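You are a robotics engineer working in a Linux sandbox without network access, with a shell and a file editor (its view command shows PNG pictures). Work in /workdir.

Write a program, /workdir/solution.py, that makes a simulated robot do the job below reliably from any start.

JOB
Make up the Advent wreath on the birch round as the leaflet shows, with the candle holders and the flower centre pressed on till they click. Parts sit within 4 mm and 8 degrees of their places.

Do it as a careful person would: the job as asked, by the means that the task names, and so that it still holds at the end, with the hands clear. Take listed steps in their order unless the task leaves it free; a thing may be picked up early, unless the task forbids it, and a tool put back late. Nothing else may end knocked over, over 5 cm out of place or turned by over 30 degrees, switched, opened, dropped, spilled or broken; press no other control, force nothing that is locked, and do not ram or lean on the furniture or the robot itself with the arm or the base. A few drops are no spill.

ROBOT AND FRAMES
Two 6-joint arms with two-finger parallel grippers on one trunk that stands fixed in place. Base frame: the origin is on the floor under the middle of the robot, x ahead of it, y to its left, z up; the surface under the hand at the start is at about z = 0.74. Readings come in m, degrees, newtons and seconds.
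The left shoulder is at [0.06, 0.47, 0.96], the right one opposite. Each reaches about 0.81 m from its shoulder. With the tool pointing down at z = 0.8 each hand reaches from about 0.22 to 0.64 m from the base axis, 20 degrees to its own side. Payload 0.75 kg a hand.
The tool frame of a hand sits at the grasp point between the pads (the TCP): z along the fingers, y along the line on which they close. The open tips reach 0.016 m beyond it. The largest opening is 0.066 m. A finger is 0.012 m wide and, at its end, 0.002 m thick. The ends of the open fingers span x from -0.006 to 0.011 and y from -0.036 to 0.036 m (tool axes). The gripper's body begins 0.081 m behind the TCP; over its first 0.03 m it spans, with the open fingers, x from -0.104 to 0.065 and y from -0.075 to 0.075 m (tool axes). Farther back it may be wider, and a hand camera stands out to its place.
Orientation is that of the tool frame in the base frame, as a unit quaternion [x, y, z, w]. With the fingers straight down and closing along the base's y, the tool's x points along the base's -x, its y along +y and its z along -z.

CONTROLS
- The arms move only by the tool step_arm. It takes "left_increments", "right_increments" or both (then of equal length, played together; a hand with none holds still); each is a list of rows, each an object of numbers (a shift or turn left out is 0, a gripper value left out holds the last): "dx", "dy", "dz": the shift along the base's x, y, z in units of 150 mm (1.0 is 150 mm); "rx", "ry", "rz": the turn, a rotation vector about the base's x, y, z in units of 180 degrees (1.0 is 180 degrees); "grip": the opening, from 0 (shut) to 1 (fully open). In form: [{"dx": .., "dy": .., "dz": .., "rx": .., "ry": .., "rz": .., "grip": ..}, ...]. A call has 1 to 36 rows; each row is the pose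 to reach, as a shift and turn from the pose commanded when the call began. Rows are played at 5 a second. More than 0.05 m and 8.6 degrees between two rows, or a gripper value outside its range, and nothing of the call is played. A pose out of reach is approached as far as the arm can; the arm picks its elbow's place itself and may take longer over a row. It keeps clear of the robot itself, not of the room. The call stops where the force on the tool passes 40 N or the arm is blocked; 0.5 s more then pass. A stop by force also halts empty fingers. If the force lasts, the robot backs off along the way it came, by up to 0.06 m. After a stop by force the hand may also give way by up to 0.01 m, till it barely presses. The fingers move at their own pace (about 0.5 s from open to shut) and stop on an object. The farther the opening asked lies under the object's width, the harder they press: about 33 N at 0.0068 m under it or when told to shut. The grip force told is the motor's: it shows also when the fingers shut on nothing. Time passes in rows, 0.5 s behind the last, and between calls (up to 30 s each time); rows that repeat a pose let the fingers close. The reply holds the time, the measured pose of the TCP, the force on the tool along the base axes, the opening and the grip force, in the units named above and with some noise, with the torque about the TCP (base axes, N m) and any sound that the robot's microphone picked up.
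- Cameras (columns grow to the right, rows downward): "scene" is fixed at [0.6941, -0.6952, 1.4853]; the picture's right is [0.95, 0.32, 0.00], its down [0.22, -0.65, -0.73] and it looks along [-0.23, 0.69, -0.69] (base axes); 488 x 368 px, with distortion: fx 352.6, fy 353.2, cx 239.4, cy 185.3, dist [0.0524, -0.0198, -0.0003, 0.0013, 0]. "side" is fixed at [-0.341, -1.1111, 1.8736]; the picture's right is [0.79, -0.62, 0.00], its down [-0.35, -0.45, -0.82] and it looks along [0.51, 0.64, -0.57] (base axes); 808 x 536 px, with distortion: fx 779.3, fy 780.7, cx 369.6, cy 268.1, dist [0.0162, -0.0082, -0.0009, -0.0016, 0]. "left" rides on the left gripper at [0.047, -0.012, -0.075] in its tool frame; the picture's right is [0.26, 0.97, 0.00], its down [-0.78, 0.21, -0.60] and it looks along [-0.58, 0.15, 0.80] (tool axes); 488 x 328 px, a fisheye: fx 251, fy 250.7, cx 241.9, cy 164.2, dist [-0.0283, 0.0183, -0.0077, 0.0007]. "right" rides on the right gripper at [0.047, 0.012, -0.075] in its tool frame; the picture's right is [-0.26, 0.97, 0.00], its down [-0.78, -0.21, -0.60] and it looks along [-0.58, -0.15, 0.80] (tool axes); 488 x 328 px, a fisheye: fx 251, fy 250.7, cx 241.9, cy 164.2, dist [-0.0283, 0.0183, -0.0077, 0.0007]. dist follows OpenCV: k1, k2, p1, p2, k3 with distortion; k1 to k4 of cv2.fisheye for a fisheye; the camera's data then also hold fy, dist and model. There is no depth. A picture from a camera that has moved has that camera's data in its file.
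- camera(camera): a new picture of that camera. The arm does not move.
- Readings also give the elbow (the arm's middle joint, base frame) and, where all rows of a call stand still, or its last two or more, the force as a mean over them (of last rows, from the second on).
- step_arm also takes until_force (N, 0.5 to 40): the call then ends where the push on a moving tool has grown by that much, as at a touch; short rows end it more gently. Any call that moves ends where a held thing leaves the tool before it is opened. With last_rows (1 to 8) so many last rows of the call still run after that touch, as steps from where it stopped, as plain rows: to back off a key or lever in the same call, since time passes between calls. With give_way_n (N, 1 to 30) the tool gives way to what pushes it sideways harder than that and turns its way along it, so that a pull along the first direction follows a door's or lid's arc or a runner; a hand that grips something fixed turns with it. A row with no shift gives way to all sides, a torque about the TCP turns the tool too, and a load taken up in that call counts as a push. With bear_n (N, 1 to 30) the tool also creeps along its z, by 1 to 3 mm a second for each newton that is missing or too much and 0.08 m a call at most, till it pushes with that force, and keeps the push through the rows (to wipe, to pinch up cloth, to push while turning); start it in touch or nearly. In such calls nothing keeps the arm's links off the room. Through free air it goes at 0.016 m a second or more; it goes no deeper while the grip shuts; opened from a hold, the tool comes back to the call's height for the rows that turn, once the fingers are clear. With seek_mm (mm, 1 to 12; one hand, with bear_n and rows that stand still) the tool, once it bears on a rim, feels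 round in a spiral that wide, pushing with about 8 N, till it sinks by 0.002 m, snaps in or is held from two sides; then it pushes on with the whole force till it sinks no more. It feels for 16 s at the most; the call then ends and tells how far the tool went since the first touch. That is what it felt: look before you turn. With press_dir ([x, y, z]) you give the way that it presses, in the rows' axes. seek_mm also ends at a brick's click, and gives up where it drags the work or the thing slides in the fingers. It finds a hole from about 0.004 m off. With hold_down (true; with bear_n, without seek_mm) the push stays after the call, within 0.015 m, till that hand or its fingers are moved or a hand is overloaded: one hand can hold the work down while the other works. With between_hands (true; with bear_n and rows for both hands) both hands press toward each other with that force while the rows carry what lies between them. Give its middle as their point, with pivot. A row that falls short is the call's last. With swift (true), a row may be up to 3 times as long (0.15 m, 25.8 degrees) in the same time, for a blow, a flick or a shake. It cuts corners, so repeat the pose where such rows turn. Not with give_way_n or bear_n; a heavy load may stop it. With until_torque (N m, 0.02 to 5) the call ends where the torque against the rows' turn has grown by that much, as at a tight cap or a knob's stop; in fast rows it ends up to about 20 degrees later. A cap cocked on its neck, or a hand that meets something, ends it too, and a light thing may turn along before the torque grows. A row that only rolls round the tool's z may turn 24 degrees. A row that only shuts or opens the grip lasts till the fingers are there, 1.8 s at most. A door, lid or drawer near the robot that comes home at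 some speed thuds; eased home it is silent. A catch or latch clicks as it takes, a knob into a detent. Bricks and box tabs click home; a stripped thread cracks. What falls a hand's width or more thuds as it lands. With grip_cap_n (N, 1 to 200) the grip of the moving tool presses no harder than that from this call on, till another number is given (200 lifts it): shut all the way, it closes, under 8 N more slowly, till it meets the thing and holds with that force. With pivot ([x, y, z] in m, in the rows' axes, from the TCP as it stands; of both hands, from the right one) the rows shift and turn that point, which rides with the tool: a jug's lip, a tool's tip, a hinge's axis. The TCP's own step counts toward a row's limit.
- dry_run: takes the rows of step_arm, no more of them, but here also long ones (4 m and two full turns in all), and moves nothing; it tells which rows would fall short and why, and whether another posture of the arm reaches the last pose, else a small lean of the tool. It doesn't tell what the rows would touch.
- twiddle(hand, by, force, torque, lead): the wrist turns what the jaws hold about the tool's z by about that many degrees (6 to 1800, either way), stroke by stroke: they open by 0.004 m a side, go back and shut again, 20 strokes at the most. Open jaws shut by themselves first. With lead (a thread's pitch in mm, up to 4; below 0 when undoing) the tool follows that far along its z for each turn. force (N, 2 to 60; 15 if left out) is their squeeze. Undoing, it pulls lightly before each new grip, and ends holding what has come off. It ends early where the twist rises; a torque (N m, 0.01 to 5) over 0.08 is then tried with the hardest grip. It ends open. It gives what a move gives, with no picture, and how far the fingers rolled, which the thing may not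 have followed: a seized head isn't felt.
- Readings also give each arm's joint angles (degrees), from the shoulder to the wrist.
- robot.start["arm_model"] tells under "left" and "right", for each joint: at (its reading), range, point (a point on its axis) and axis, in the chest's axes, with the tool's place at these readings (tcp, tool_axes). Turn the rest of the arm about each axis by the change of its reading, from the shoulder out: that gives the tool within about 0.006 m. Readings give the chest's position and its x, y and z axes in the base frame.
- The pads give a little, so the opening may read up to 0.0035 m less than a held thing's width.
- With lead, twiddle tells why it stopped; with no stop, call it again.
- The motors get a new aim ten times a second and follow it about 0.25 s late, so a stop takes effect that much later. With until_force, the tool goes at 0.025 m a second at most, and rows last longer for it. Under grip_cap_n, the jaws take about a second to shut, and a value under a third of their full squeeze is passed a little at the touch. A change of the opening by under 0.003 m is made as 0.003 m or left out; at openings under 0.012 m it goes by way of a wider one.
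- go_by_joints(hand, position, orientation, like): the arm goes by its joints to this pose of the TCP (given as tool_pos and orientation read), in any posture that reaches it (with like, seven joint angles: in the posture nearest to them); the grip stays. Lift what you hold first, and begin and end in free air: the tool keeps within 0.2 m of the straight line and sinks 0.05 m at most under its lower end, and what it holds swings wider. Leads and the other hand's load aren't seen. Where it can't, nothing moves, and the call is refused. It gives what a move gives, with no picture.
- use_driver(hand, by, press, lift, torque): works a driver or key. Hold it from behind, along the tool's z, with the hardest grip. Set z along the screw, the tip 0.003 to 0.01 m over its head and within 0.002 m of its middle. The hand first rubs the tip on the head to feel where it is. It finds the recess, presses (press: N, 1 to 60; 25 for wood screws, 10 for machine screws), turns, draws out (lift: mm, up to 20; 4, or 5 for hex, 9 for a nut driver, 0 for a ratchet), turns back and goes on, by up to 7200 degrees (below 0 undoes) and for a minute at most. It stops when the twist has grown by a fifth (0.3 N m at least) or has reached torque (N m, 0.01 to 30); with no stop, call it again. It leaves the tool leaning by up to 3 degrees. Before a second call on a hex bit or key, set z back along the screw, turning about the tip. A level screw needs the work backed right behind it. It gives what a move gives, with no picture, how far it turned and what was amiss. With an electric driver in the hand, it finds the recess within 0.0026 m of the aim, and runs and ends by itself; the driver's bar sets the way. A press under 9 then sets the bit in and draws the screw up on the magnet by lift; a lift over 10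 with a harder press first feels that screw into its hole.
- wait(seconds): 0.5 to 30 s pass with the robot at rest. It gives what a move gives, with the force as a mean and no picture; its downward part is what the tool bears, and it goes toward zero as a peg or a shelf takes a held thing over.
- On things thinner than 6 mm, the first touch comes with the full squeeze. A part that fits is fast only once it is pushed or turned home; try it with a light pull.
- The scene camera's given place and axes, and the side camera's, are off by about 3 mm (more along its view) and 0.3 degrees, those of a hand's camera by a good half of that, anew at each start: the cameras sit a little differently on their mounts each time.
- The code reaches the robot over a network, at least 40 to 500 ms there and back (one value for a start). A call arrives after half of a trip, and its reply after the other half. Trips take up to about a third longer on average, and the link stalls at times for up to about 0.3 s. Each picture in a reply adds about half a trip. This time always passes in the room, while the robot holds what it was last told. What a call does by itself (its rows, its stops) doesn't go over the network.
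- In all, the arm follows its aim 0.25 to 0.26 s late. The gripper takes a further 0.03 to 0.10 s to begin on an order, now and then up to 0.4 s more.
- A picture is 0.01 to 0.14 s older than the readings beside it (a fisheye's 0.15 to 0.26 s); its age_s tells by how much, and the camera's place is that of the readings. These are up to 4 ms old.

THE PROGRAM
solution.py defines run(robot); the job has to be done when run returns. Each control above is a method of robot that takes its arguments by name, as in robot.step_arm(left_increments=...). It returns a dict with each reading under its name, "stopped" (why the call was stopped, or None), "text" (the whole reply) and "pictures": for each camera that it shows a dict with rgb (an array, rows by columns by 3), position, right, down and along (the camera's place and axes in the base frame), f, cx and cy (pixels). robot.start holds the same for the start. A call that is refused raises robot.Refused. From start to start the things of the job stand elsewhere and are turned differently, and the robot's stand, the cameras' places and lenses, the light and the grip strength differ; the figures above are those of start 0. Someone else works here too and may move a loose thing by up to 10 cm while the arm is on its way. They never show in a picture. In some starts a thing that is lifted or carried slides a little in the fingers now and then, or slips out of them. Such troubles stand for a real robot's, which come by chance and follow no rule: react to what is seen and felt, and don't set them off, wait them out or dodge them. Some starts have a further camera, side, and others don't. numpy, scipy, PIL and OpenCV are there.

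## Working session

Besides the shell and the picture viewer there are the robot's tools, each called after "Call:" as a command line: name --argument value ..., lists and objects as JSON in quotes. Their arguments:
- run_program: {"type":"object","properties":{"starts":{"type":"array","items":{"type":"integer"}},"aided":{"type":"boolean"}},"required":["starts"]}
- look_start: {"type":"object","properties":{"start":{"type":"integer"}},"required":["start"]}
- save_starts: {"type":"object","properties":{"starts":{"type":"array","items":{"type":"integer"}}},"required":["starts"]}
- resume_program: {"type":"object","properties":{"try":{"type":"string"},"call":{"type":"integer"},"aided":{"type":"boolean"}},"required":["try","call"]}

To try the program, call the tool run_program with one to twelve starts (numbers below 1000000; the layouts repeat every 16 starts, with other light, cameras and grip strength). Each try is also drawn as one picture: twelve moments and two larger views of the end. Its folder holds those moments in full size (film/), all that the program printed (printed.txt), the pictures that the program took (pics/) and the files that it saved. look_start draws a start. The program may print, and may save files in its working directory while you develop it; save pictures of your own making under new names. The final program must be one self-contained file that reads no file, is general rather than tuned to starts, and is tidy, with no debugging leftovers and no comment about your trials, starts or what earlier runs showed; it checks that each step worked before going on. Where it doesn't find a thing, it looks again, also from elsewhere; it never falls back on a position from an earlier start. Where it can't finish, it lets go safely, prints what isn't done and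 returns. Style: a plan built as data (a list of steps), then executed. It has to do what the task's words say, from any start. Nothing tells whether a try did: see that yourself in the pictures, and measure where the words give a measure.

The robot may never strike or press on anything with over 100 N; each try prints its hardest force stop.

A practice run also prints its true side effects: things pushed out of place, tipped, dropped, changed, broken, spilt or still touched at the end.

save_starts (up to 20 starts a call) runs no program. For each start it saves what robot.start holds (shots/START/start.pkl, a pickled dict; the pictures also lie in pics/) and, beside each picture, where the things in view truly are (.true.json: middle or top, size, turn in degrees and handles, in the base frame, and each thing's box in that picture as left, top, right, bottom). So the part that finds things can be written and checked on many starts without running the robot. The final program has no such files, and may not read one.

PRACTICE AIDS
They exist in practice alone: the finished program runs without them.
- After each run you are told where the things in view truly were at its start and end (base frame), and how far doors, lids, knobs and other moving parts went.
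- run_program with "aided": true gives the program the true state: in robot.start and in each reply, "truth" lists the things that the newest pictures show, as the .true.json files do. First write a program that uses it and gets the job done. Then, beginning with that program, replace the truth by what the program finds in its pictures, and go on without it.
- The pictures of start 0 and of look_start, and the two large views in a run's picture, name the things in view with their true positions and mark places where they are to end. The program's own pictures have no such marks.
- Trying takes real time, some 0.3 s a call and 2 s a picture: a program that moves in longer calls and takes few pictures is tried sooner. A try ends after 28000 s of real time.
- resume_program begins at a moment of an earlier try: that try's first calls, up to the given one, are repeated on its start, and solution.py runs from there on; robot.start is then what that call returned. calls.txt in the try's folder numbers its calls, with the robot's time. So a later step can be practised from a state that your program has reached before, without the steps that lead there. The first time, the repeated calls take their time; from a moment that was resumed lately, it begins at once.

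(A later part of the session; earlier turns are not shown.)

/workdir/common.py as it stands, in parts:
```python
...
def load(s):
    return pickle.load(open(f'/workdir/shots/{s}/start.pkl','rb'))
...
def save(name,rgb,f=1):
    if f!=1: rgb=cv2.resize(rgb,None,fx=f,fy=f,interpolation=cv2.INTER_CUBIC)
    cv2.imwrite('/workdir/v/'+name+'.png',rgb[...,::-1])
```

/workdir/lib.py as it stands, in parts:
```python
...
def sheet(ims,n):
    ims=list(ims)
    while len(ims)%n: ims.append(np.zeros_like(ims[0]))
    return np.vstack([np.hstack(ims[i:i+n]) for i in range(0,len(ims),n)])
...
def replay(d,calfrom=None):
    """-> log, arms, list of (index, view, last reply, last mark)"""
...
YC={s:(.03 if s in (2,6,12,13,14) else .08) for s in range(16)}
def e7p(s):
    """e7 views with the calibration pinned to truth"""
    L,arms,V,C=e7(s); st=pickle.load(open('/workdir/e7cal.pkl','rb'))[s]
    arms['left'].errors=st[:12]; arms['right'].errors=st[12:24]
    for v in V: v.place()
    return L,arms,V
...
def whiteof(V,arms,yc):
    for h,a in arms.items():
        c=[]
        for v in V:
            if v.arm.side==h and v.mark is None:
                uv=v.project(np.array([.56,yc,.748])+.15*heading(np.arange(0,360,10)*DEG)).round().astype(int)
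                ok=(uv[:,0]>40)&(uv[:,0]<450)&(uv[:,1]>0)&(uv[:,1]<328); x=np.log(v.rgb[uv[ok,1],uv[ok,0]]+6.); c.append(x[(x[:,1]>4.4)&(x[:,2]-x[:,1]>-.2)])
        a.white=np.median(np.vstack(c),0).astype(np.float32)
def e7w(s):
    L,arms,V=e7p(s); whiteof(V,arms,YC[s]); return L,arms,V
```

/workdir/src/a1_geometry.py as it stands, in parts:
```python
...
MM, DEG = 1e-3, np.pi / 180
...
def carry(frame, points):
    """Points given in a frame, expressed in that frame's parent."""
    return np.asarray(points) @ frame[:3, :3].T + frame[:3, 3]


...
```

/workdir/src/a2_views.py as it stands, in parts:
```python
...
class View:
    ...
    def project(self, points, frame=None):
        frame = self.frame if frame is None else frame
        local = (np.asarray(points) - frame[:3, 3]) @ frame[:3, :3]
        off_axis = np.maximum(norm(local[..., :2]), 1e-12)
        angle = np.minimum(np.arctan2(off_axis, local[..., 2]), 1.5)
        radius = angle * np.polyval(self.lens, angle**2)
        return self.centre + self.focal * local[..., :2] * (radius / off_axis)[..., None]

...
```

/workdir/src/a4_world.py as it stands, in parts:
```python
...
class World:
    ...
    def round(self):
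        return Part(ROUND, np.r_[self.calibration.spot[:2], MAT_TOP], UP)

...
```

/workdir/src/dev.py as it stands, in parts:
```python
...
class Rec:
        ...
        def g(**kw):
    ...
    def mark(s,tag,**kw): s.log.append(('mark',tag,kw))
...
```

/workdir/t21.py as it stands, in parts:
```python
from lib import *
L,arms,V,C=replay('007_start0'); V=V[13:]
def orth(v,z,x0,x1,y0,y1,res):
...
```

View /workdir/v/whorl.png

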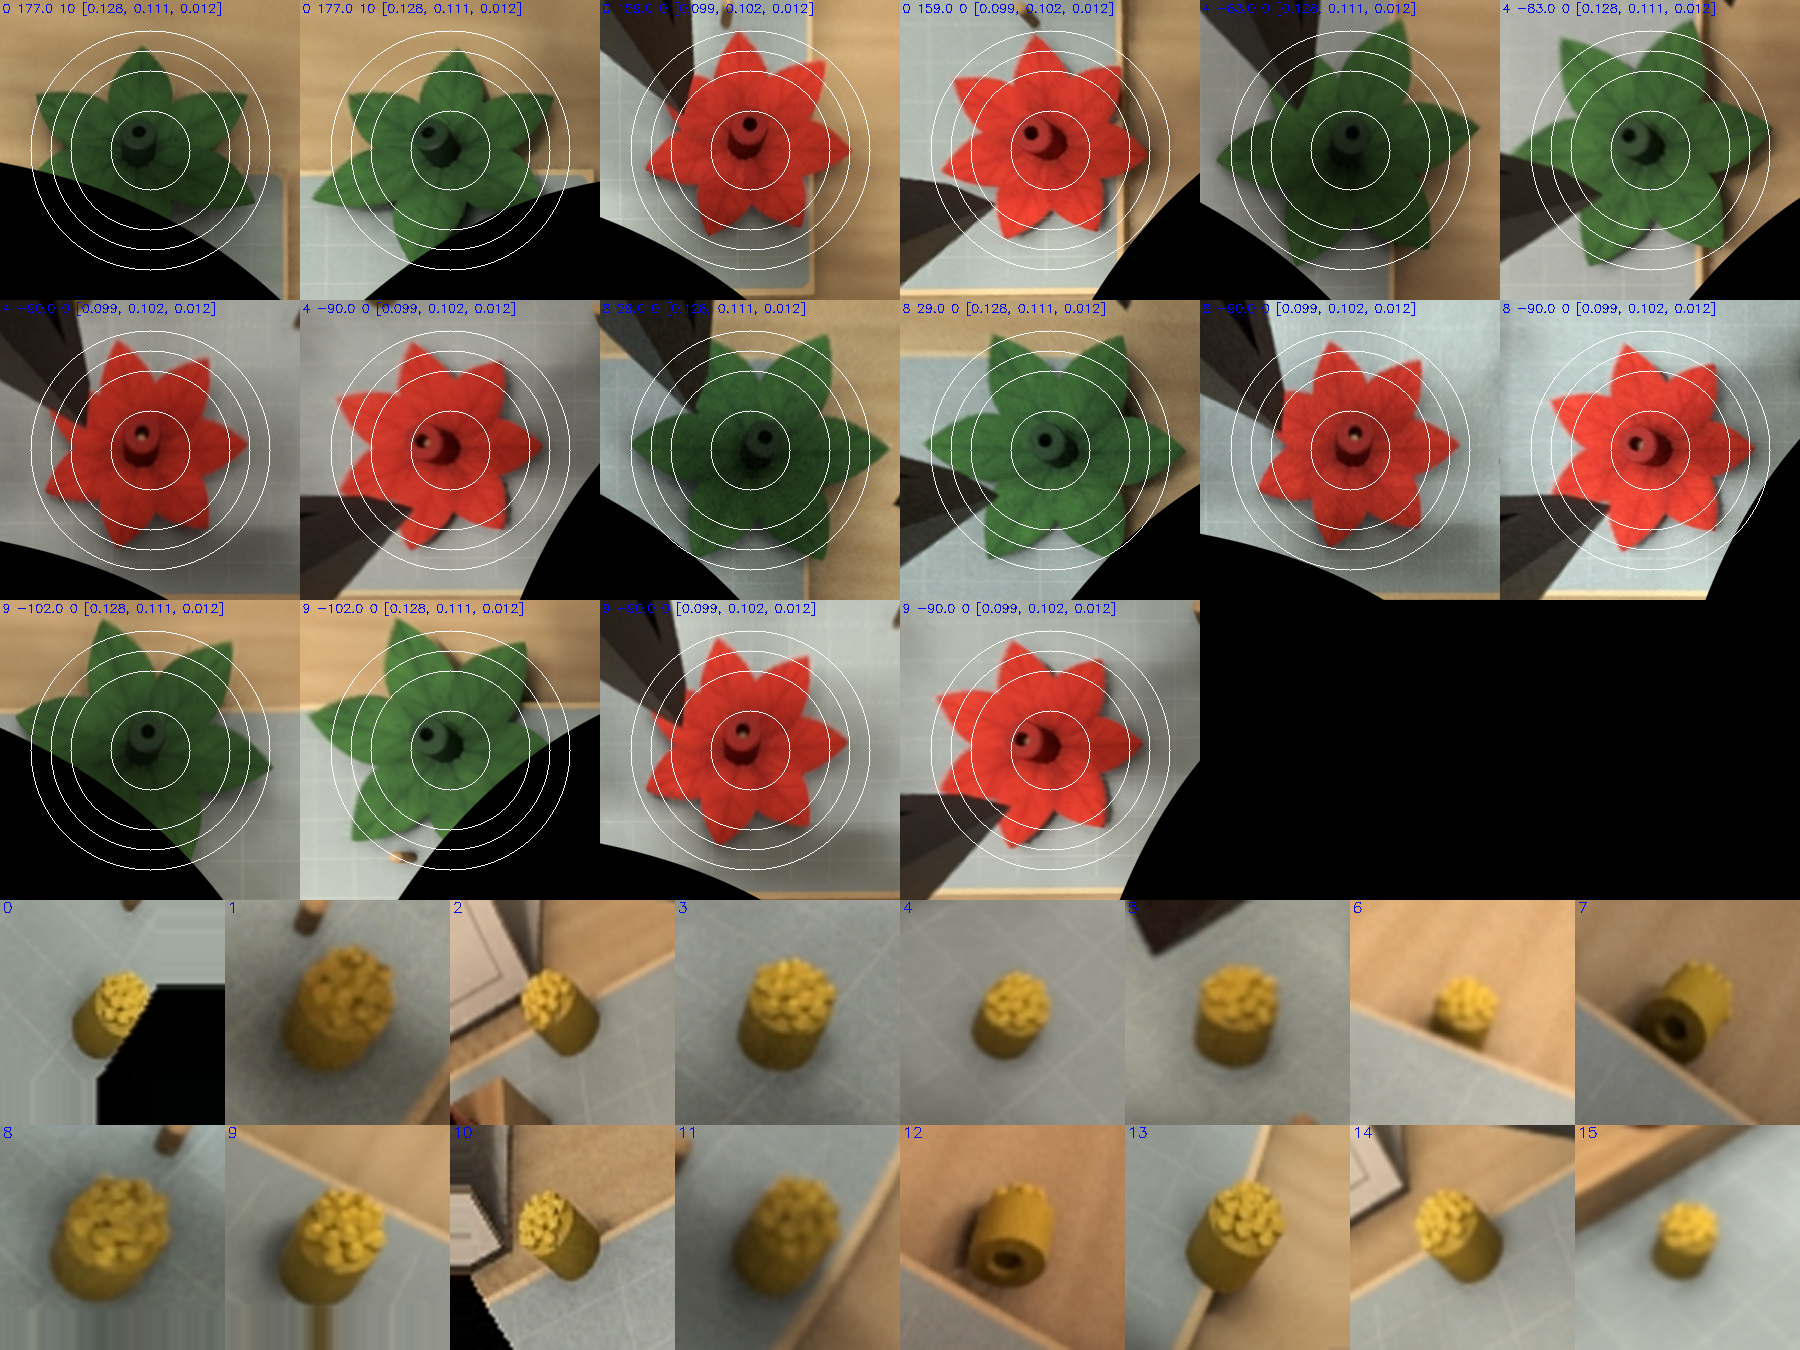

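```bash
cd /workdir && python - <<'E'
import json,glob
t=json.load(open('shots/0/pics/000_scene.true.json')); print(t.keys()); print({k:v for k,v in t.items() if k!='things'}); print(t['things'][12])
E
cat > t32.py <<'E'
from lib import *
acc=0;w=0
U,Wd=np.meshgrid(np.arange(.21,-.21,-.00025),np.arange(.30,0,-.00025))
ims=[]
for s in range(16):
    L,arms,V=e7p(s); v=[v for v in V if v.mark and v.mark[0]=='leaflet'][0]
    P=np.stack([.745+Wd*np.sin(31*DEG),YC[s]+U,.748+Wd*np.cos(31*DEG)],-1); uv=v.project(P).astype(np.float32)
    im=cv2.remap(v.rgb,uv[...,0],uv[...,1],cv2.INTER_CUBIC); ims.append(im)
    print(s,cv2.Laplacian(v.rgb[30:120,150:330],cv2.CV_32F).std().round(1),end='; ')
save('leafrect',ims[7])
E
python t32.py; ls v | grep -i leaf
```

```text
dict_keys(['time_s', 'things'])
{'time_s': 0.0}
{'name': 'green leaf whorl', 'centre': [0.728, -0.262, 0.753], 'size': [0.128, 0.111, 0.012], 'yaw': 177.0, 'tilt': 10, 'foot_top_z': [0.734, 0.772], 'box': [290, 273, 345, 328]}
0 15.4; 1 17.1; 2 16.3; 3 34.2; 4 25.7; 5 36.9; 6 21.5; 7 45.3; 8 36.7; 9 20.3; 10 17.0; 11 16.1; 12 20.7; 13 19.9; 14 32.3; 15 14.9; cl_green_leaf_whorl.png
leaf16.png
leafrect.png
```

View /workdir/v/leafrect.png

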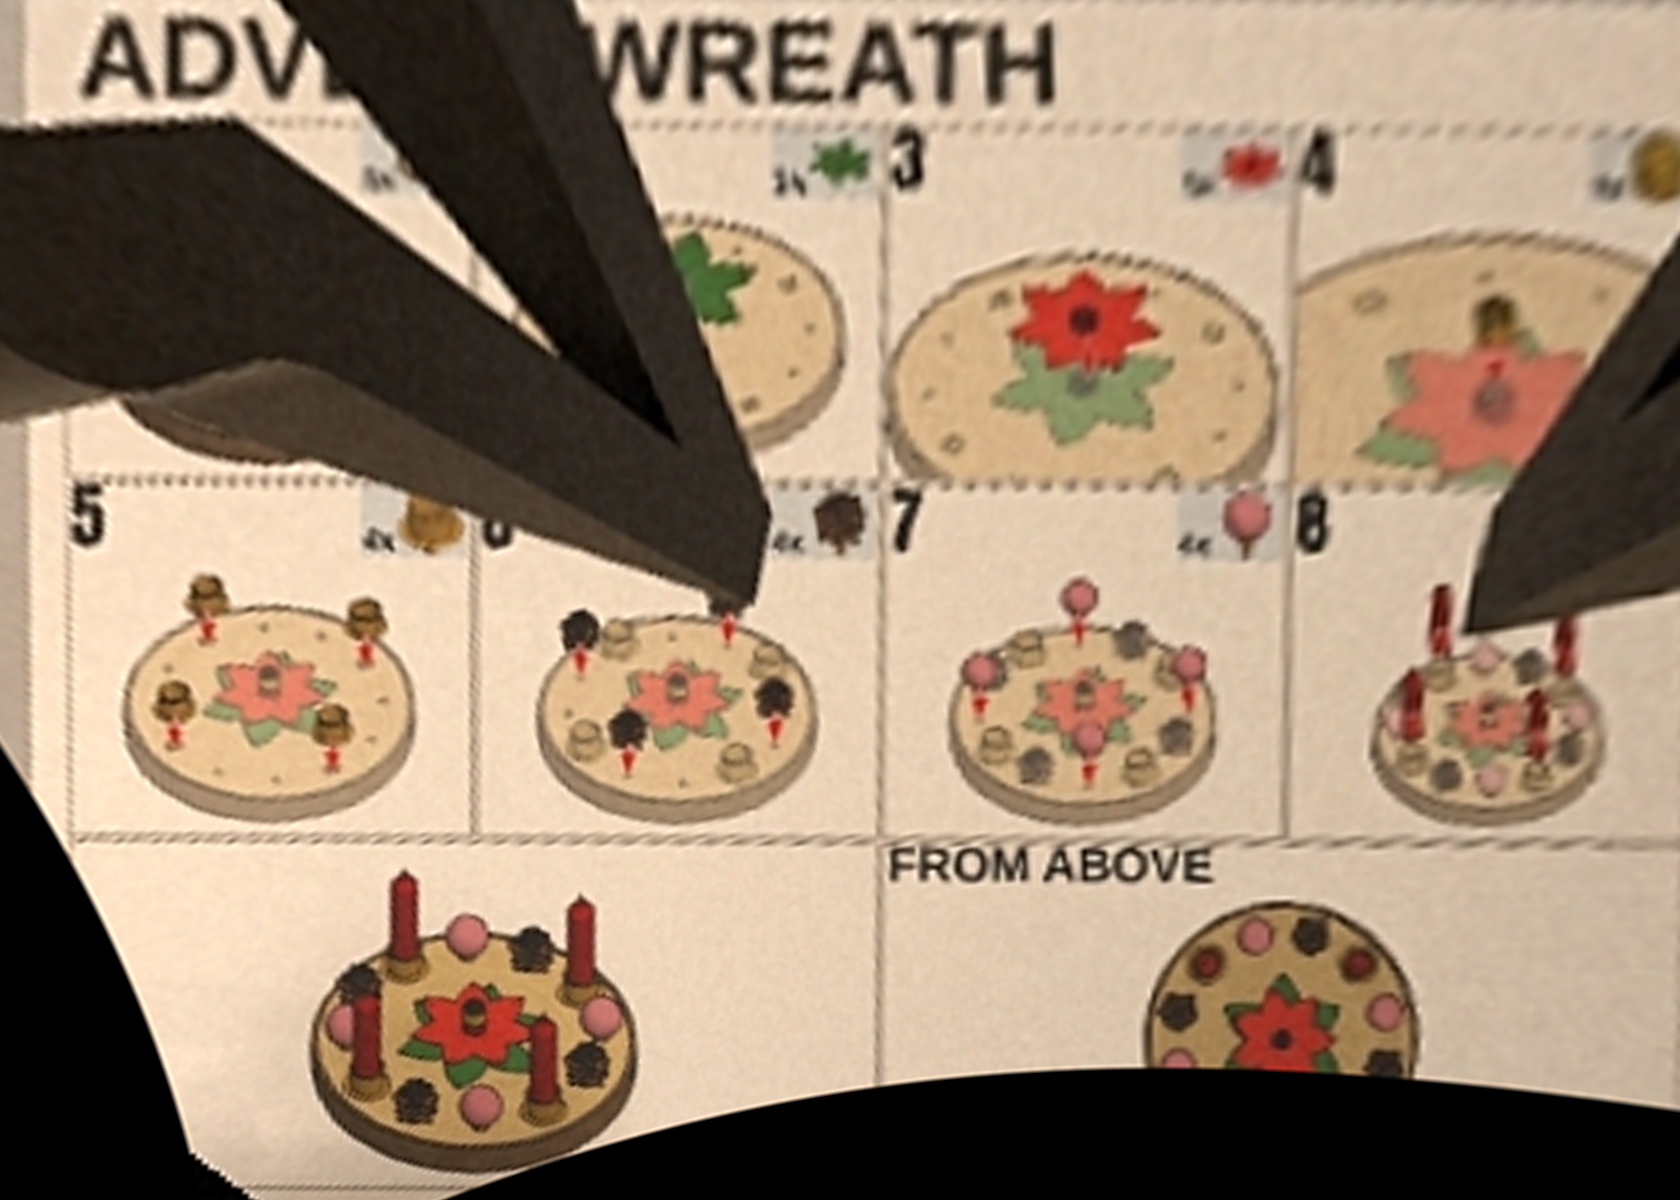

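```bash
cd /workdir && cat > t33.py <<'E'
from lib import *
U,Wd=np.meshgrid(np.arange(-.06,-.16,-.00025),np.arange(.095,-.005,-.00025))
ims=[]
for s in (3,4,5,7,8,14):
    L,arms,V=e7p(s)
    for v in ([v for v in V if v.mark and v.mark[0]=='leaflet'][0],[v for v in V if v.mark and v.mark[0]=='survey'][2]):
        P=np.stack([.745+Wd*np.sin(31*DEG),YC[s]+U,.748+Wd*np.cos(31*DEG)],-1); uv=v.project(P).astype(np.float32)
        ims.append(cv2.remap(v.rgb,uv[...,0],uv[...,1],cv2.INTER_CUBIC))
save('leafrect',sheet(ims,4))
E
python t33.py
```

```text
(no output)
```

View /workdir/v/leafrect.png

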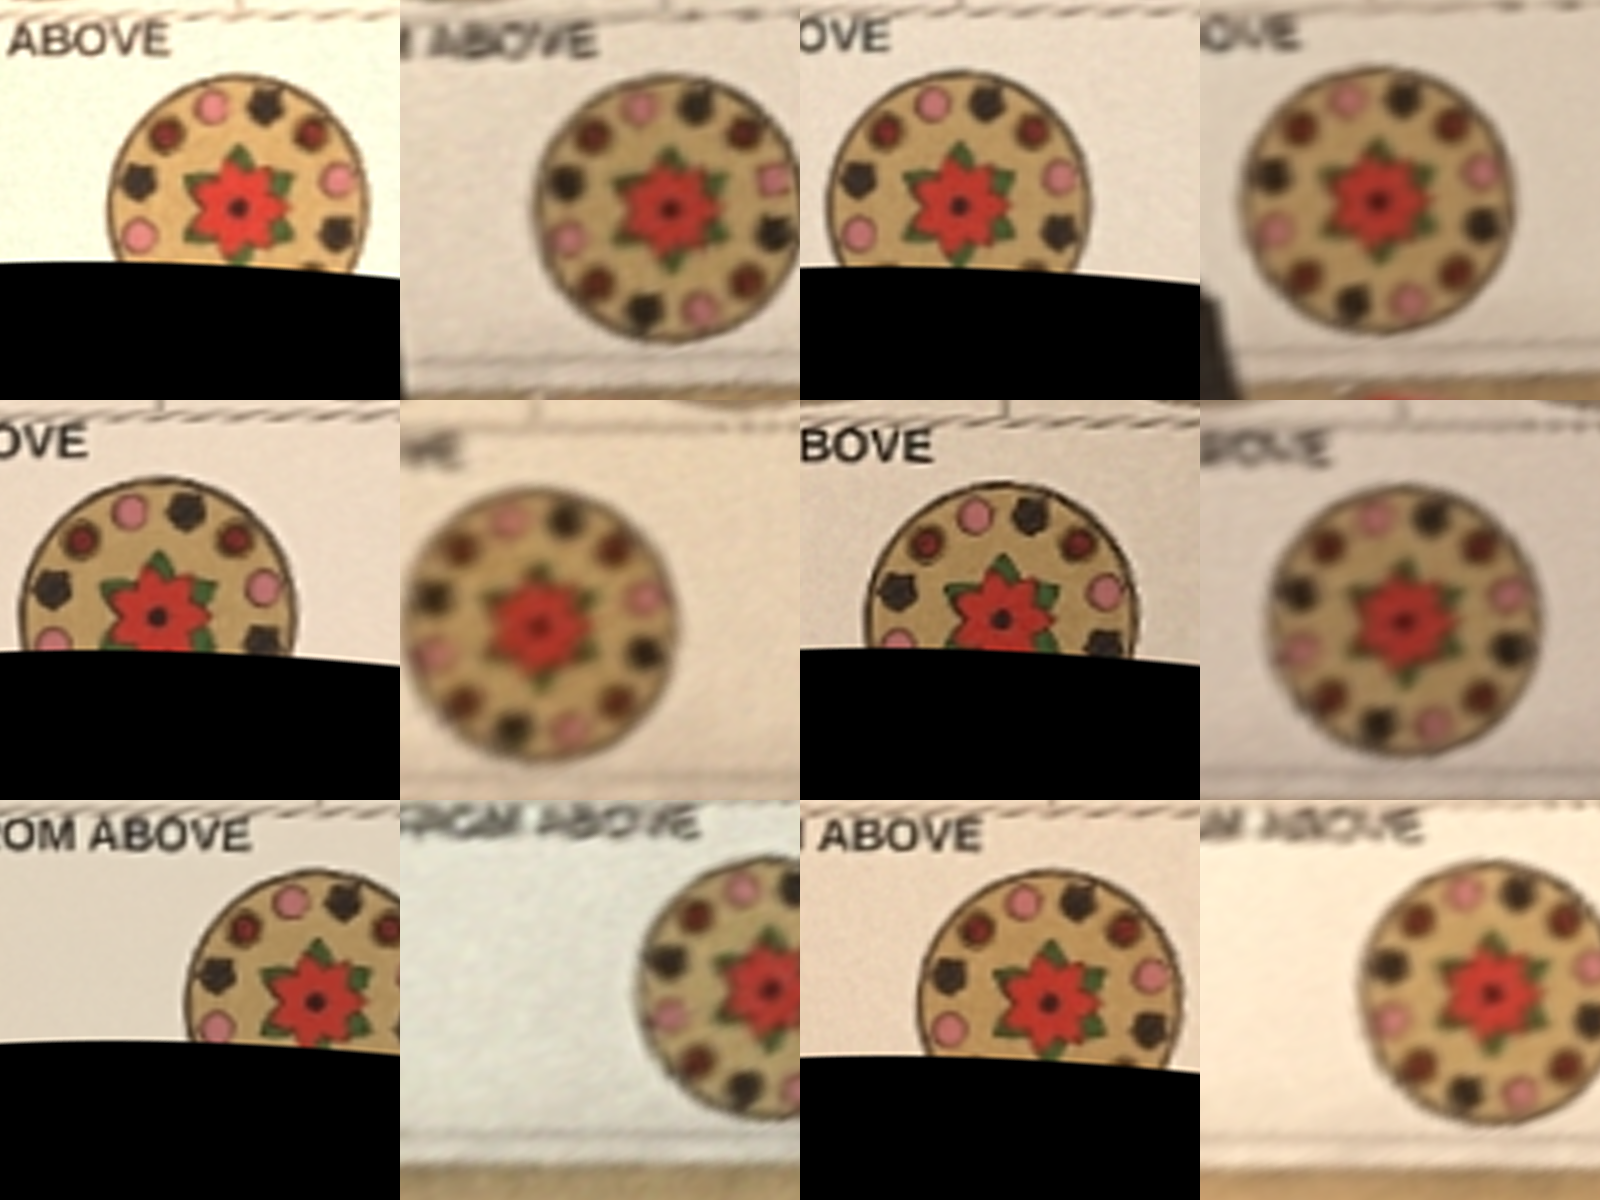

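```bash
cd /workdir && cat > t33.py <<'E'
from lib import *
U,Wd=np.meshgrid(np.arange(-.03,-.2,-.00025),np.arange(.095,-.005,-.00025))
for s in range(16):
    L,arms,V=e7p(s)
    v=[v for v in V if v.mark and v.mark[0]=='survey'][2]
    P=np.stack([.745+Wd*np.sin(31*DEG),YC[s]+U,.748+Wd*np.cos(31*DEG)],-1); uv=v.project(P).astype(np.float32)
    im=cv2.remap(v.rgb,uv[...,0],uv[...,1],cv2.INTER_CUBIC).astype(float)+5
    a=np.log(im[...,0]/im[...,1]); m=(a>.7).astype(np.uint8); n,lab,st,c=cv2.connectedComponentsWithStats(m); k=1+st[1:,4].argmax(); c=c[k]
    y,x=np.mgrid[:a.shape[0],:a.shape[1]]; r=np.hypot(x-c[0],y-c[1]); th=np.arctan2(-(x-c[0]),-(y-c[1]))
    ring=(r>30)&(r<62); red=np.clip((a-.3)/.7,0,1)*ring; gr=np.clip(.15-a,0,1)*ring; hole=(r>88)&(r<118)
    print(s,'red %.1f green %.1f holes %.1f'%(np.angle((red*np.exp(7j*th)).sum())/7/DEG,np.angle((gr*np.exp(6j*th)).sum())/6/DEG,np.angle((-im[...,1]*hole*np.exp(12j*(th-15*DEG))).sum())/12/DEG),'y %.3f'%(-.03-c[0]*.00025),'h %.3f'%(.095-c[1]*.00025))
E
python t33.py
```

```text
0 red 13.6 green 0.9 holes 0.5 y -0.097 h 0.040
1 red 13.4 green -1.1 holes 0.5 y -0.100 h 0.042
2 red 13.2 green -2.3 holes -0.3 y -0.091 h 0.034
3 red 13.7 green 2.4 holes 1.1 y -0.127 h 0.043
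4 red 14.6 green 3.0 holes 1.5 y -0.104 h 0.045
5 red 13.3 green 0.0 holes 0.6 y -0.095 h 0.038
6 red 13.0 green -2.1 holes 0.3 y -0.081 h 0.034
7 red 13.0 green 3.9 holes 0.3 y -0.111 h 0.040
8 red 12.6 green 0.1 holes 0.3 y -0.152 h 0.048
9 red 13.7 green 1.9 holes 0.9 y -0.102 h 0.045
10 red 12.8 green -0.8 holes 0.3 y -0.103 h 0.036
11 red 11.9 green -0.1 holes -0.0 y -0.124 h 0.042
12 red 14.0 green 0.0 holes 1.1 y -0.092 h 0.037
13 red 13.6 green 1.9 holes 0.8 y -0.094 h 0.045
14 red 12.9 green 0.4 holes 0.1 y -0.133 h 0.047
15 red 14.1 green -0.0 holes 1.1 y -0.118 h 0.044
```

```bash
cd /workdir
cat > t34.py <<'E'
from lib import *
ims=[]
for s in range(16):
    L,arms,V=e7w(s)
    for v in V:
        if v.mark and v.mark[0]=='close' and v.mark[1]['t']['tilt']>60 and len(ims)<48:
            t=v.mark[1]['t']; uv=v.project(np.array(t['centre'])); 
            l=np.log(cv2.GaussianBlur(v.rgb.astype(np.float32),(0,0),.7)+6)-v.arm.white; a,b=l[...,0]-l[...,1],l[...,2]-l[...,1]
            for im in (v.rgb,cv2.applyColorMap(np.clip((a-.1)/.45*255,0,255).astype(np.uint8),cv2.COLORMAP_TURBO)[...,::-1],cv2.applyColorMap(np.clip((-b-.15)/.6*255,0,255).astype(np.uint8),cv2.COLORMAP_TURBO)[...,::-1]):
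                ims.append(cv2.resize(cv2.getRectSubPix(np.ascontiguousarray(im),(130,130),tuple(map(float,uv)))[::-1,::-1],(160,160),interpolation=cv2.INTER_CUBIC))
L,arms,V,C=replay('007_start0'); whiteof(V,arms,.08)
print([(v.i,v.mark[0] if v.mark else None,round(v.width*1000)) for v in V])
for v in [v for v in V if v.width<.05][:12]:
    uv=v.project(carry(v.tool,[.008,0,.015]))
    l=np.log(cv2.GaussianBlur(v.rgb.astype(np.float32),(0,0),.7)+6)-v.arm.white; a,b=l[...,0]-l[...,1],l[...,2]-l[...,1]
    for im in (v.rgb,cv2.applyColorMap(np.clip((a-.1)/.45*255,0,255).astype(np.uint8),cv2.COLORMAP_TURBO)[...,::-1],cv2.applyColorMap(np.clip((-b-.15)/.6*255,0,255).astype(np.uint8),cv2.COLORMAP_TURBO)[...,::-1]):
        ims.append(cv2.getRectSubPix(np.ascontiguousarray(im),(160,160),tuple(map(float,uv)))[::-1,::-1])
save('pins',sheet(ims,12))
E
python t34.py
```

```text
[(3, None, 66), (5, None, 66), (7, None, 66), (9, None, 66), (11, None, 66), (13, None, 66), (15, None, 66), (18, None, 66), (20, None, 66), (22, None, 66), (24, None, 66), (26, None, 66), (28, None, 66), (35, 'pre', 66), (41, 'pre', 66), (45, 'shut', 32), (49, 'held', 31), (53, 'over', 31), (54, 'over', 66), (66, 'hover', 31), (67, 'hover', 66), (75, 'down', 31), (76, 'down', 66), (80, 'after', 55), (81, 'after', 66), (86, 'pre', 66), (89, 'pre', 66), (93, 'shut', 35), (97, 'held', 35), (101, 'over', 35), (102, 'over', 66), (106, 'hover', 35), (107, 'hover', 66), (115, 'down', 35), (116, 'down', 66), (120, 'after', 55), (121, 'after', 66), (126, 'pre', 66), (130, 'pre', 66), (134, 'shut', 36), (138, 'held', 36), (142, 'over', 36), (143, 'over', 66), (156, 'hover', 36), (157, 'hover', 66), (165, 'down', 36), (166, 'down', 66), (178, 'after', 54), (179, 'after', 66)]
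```

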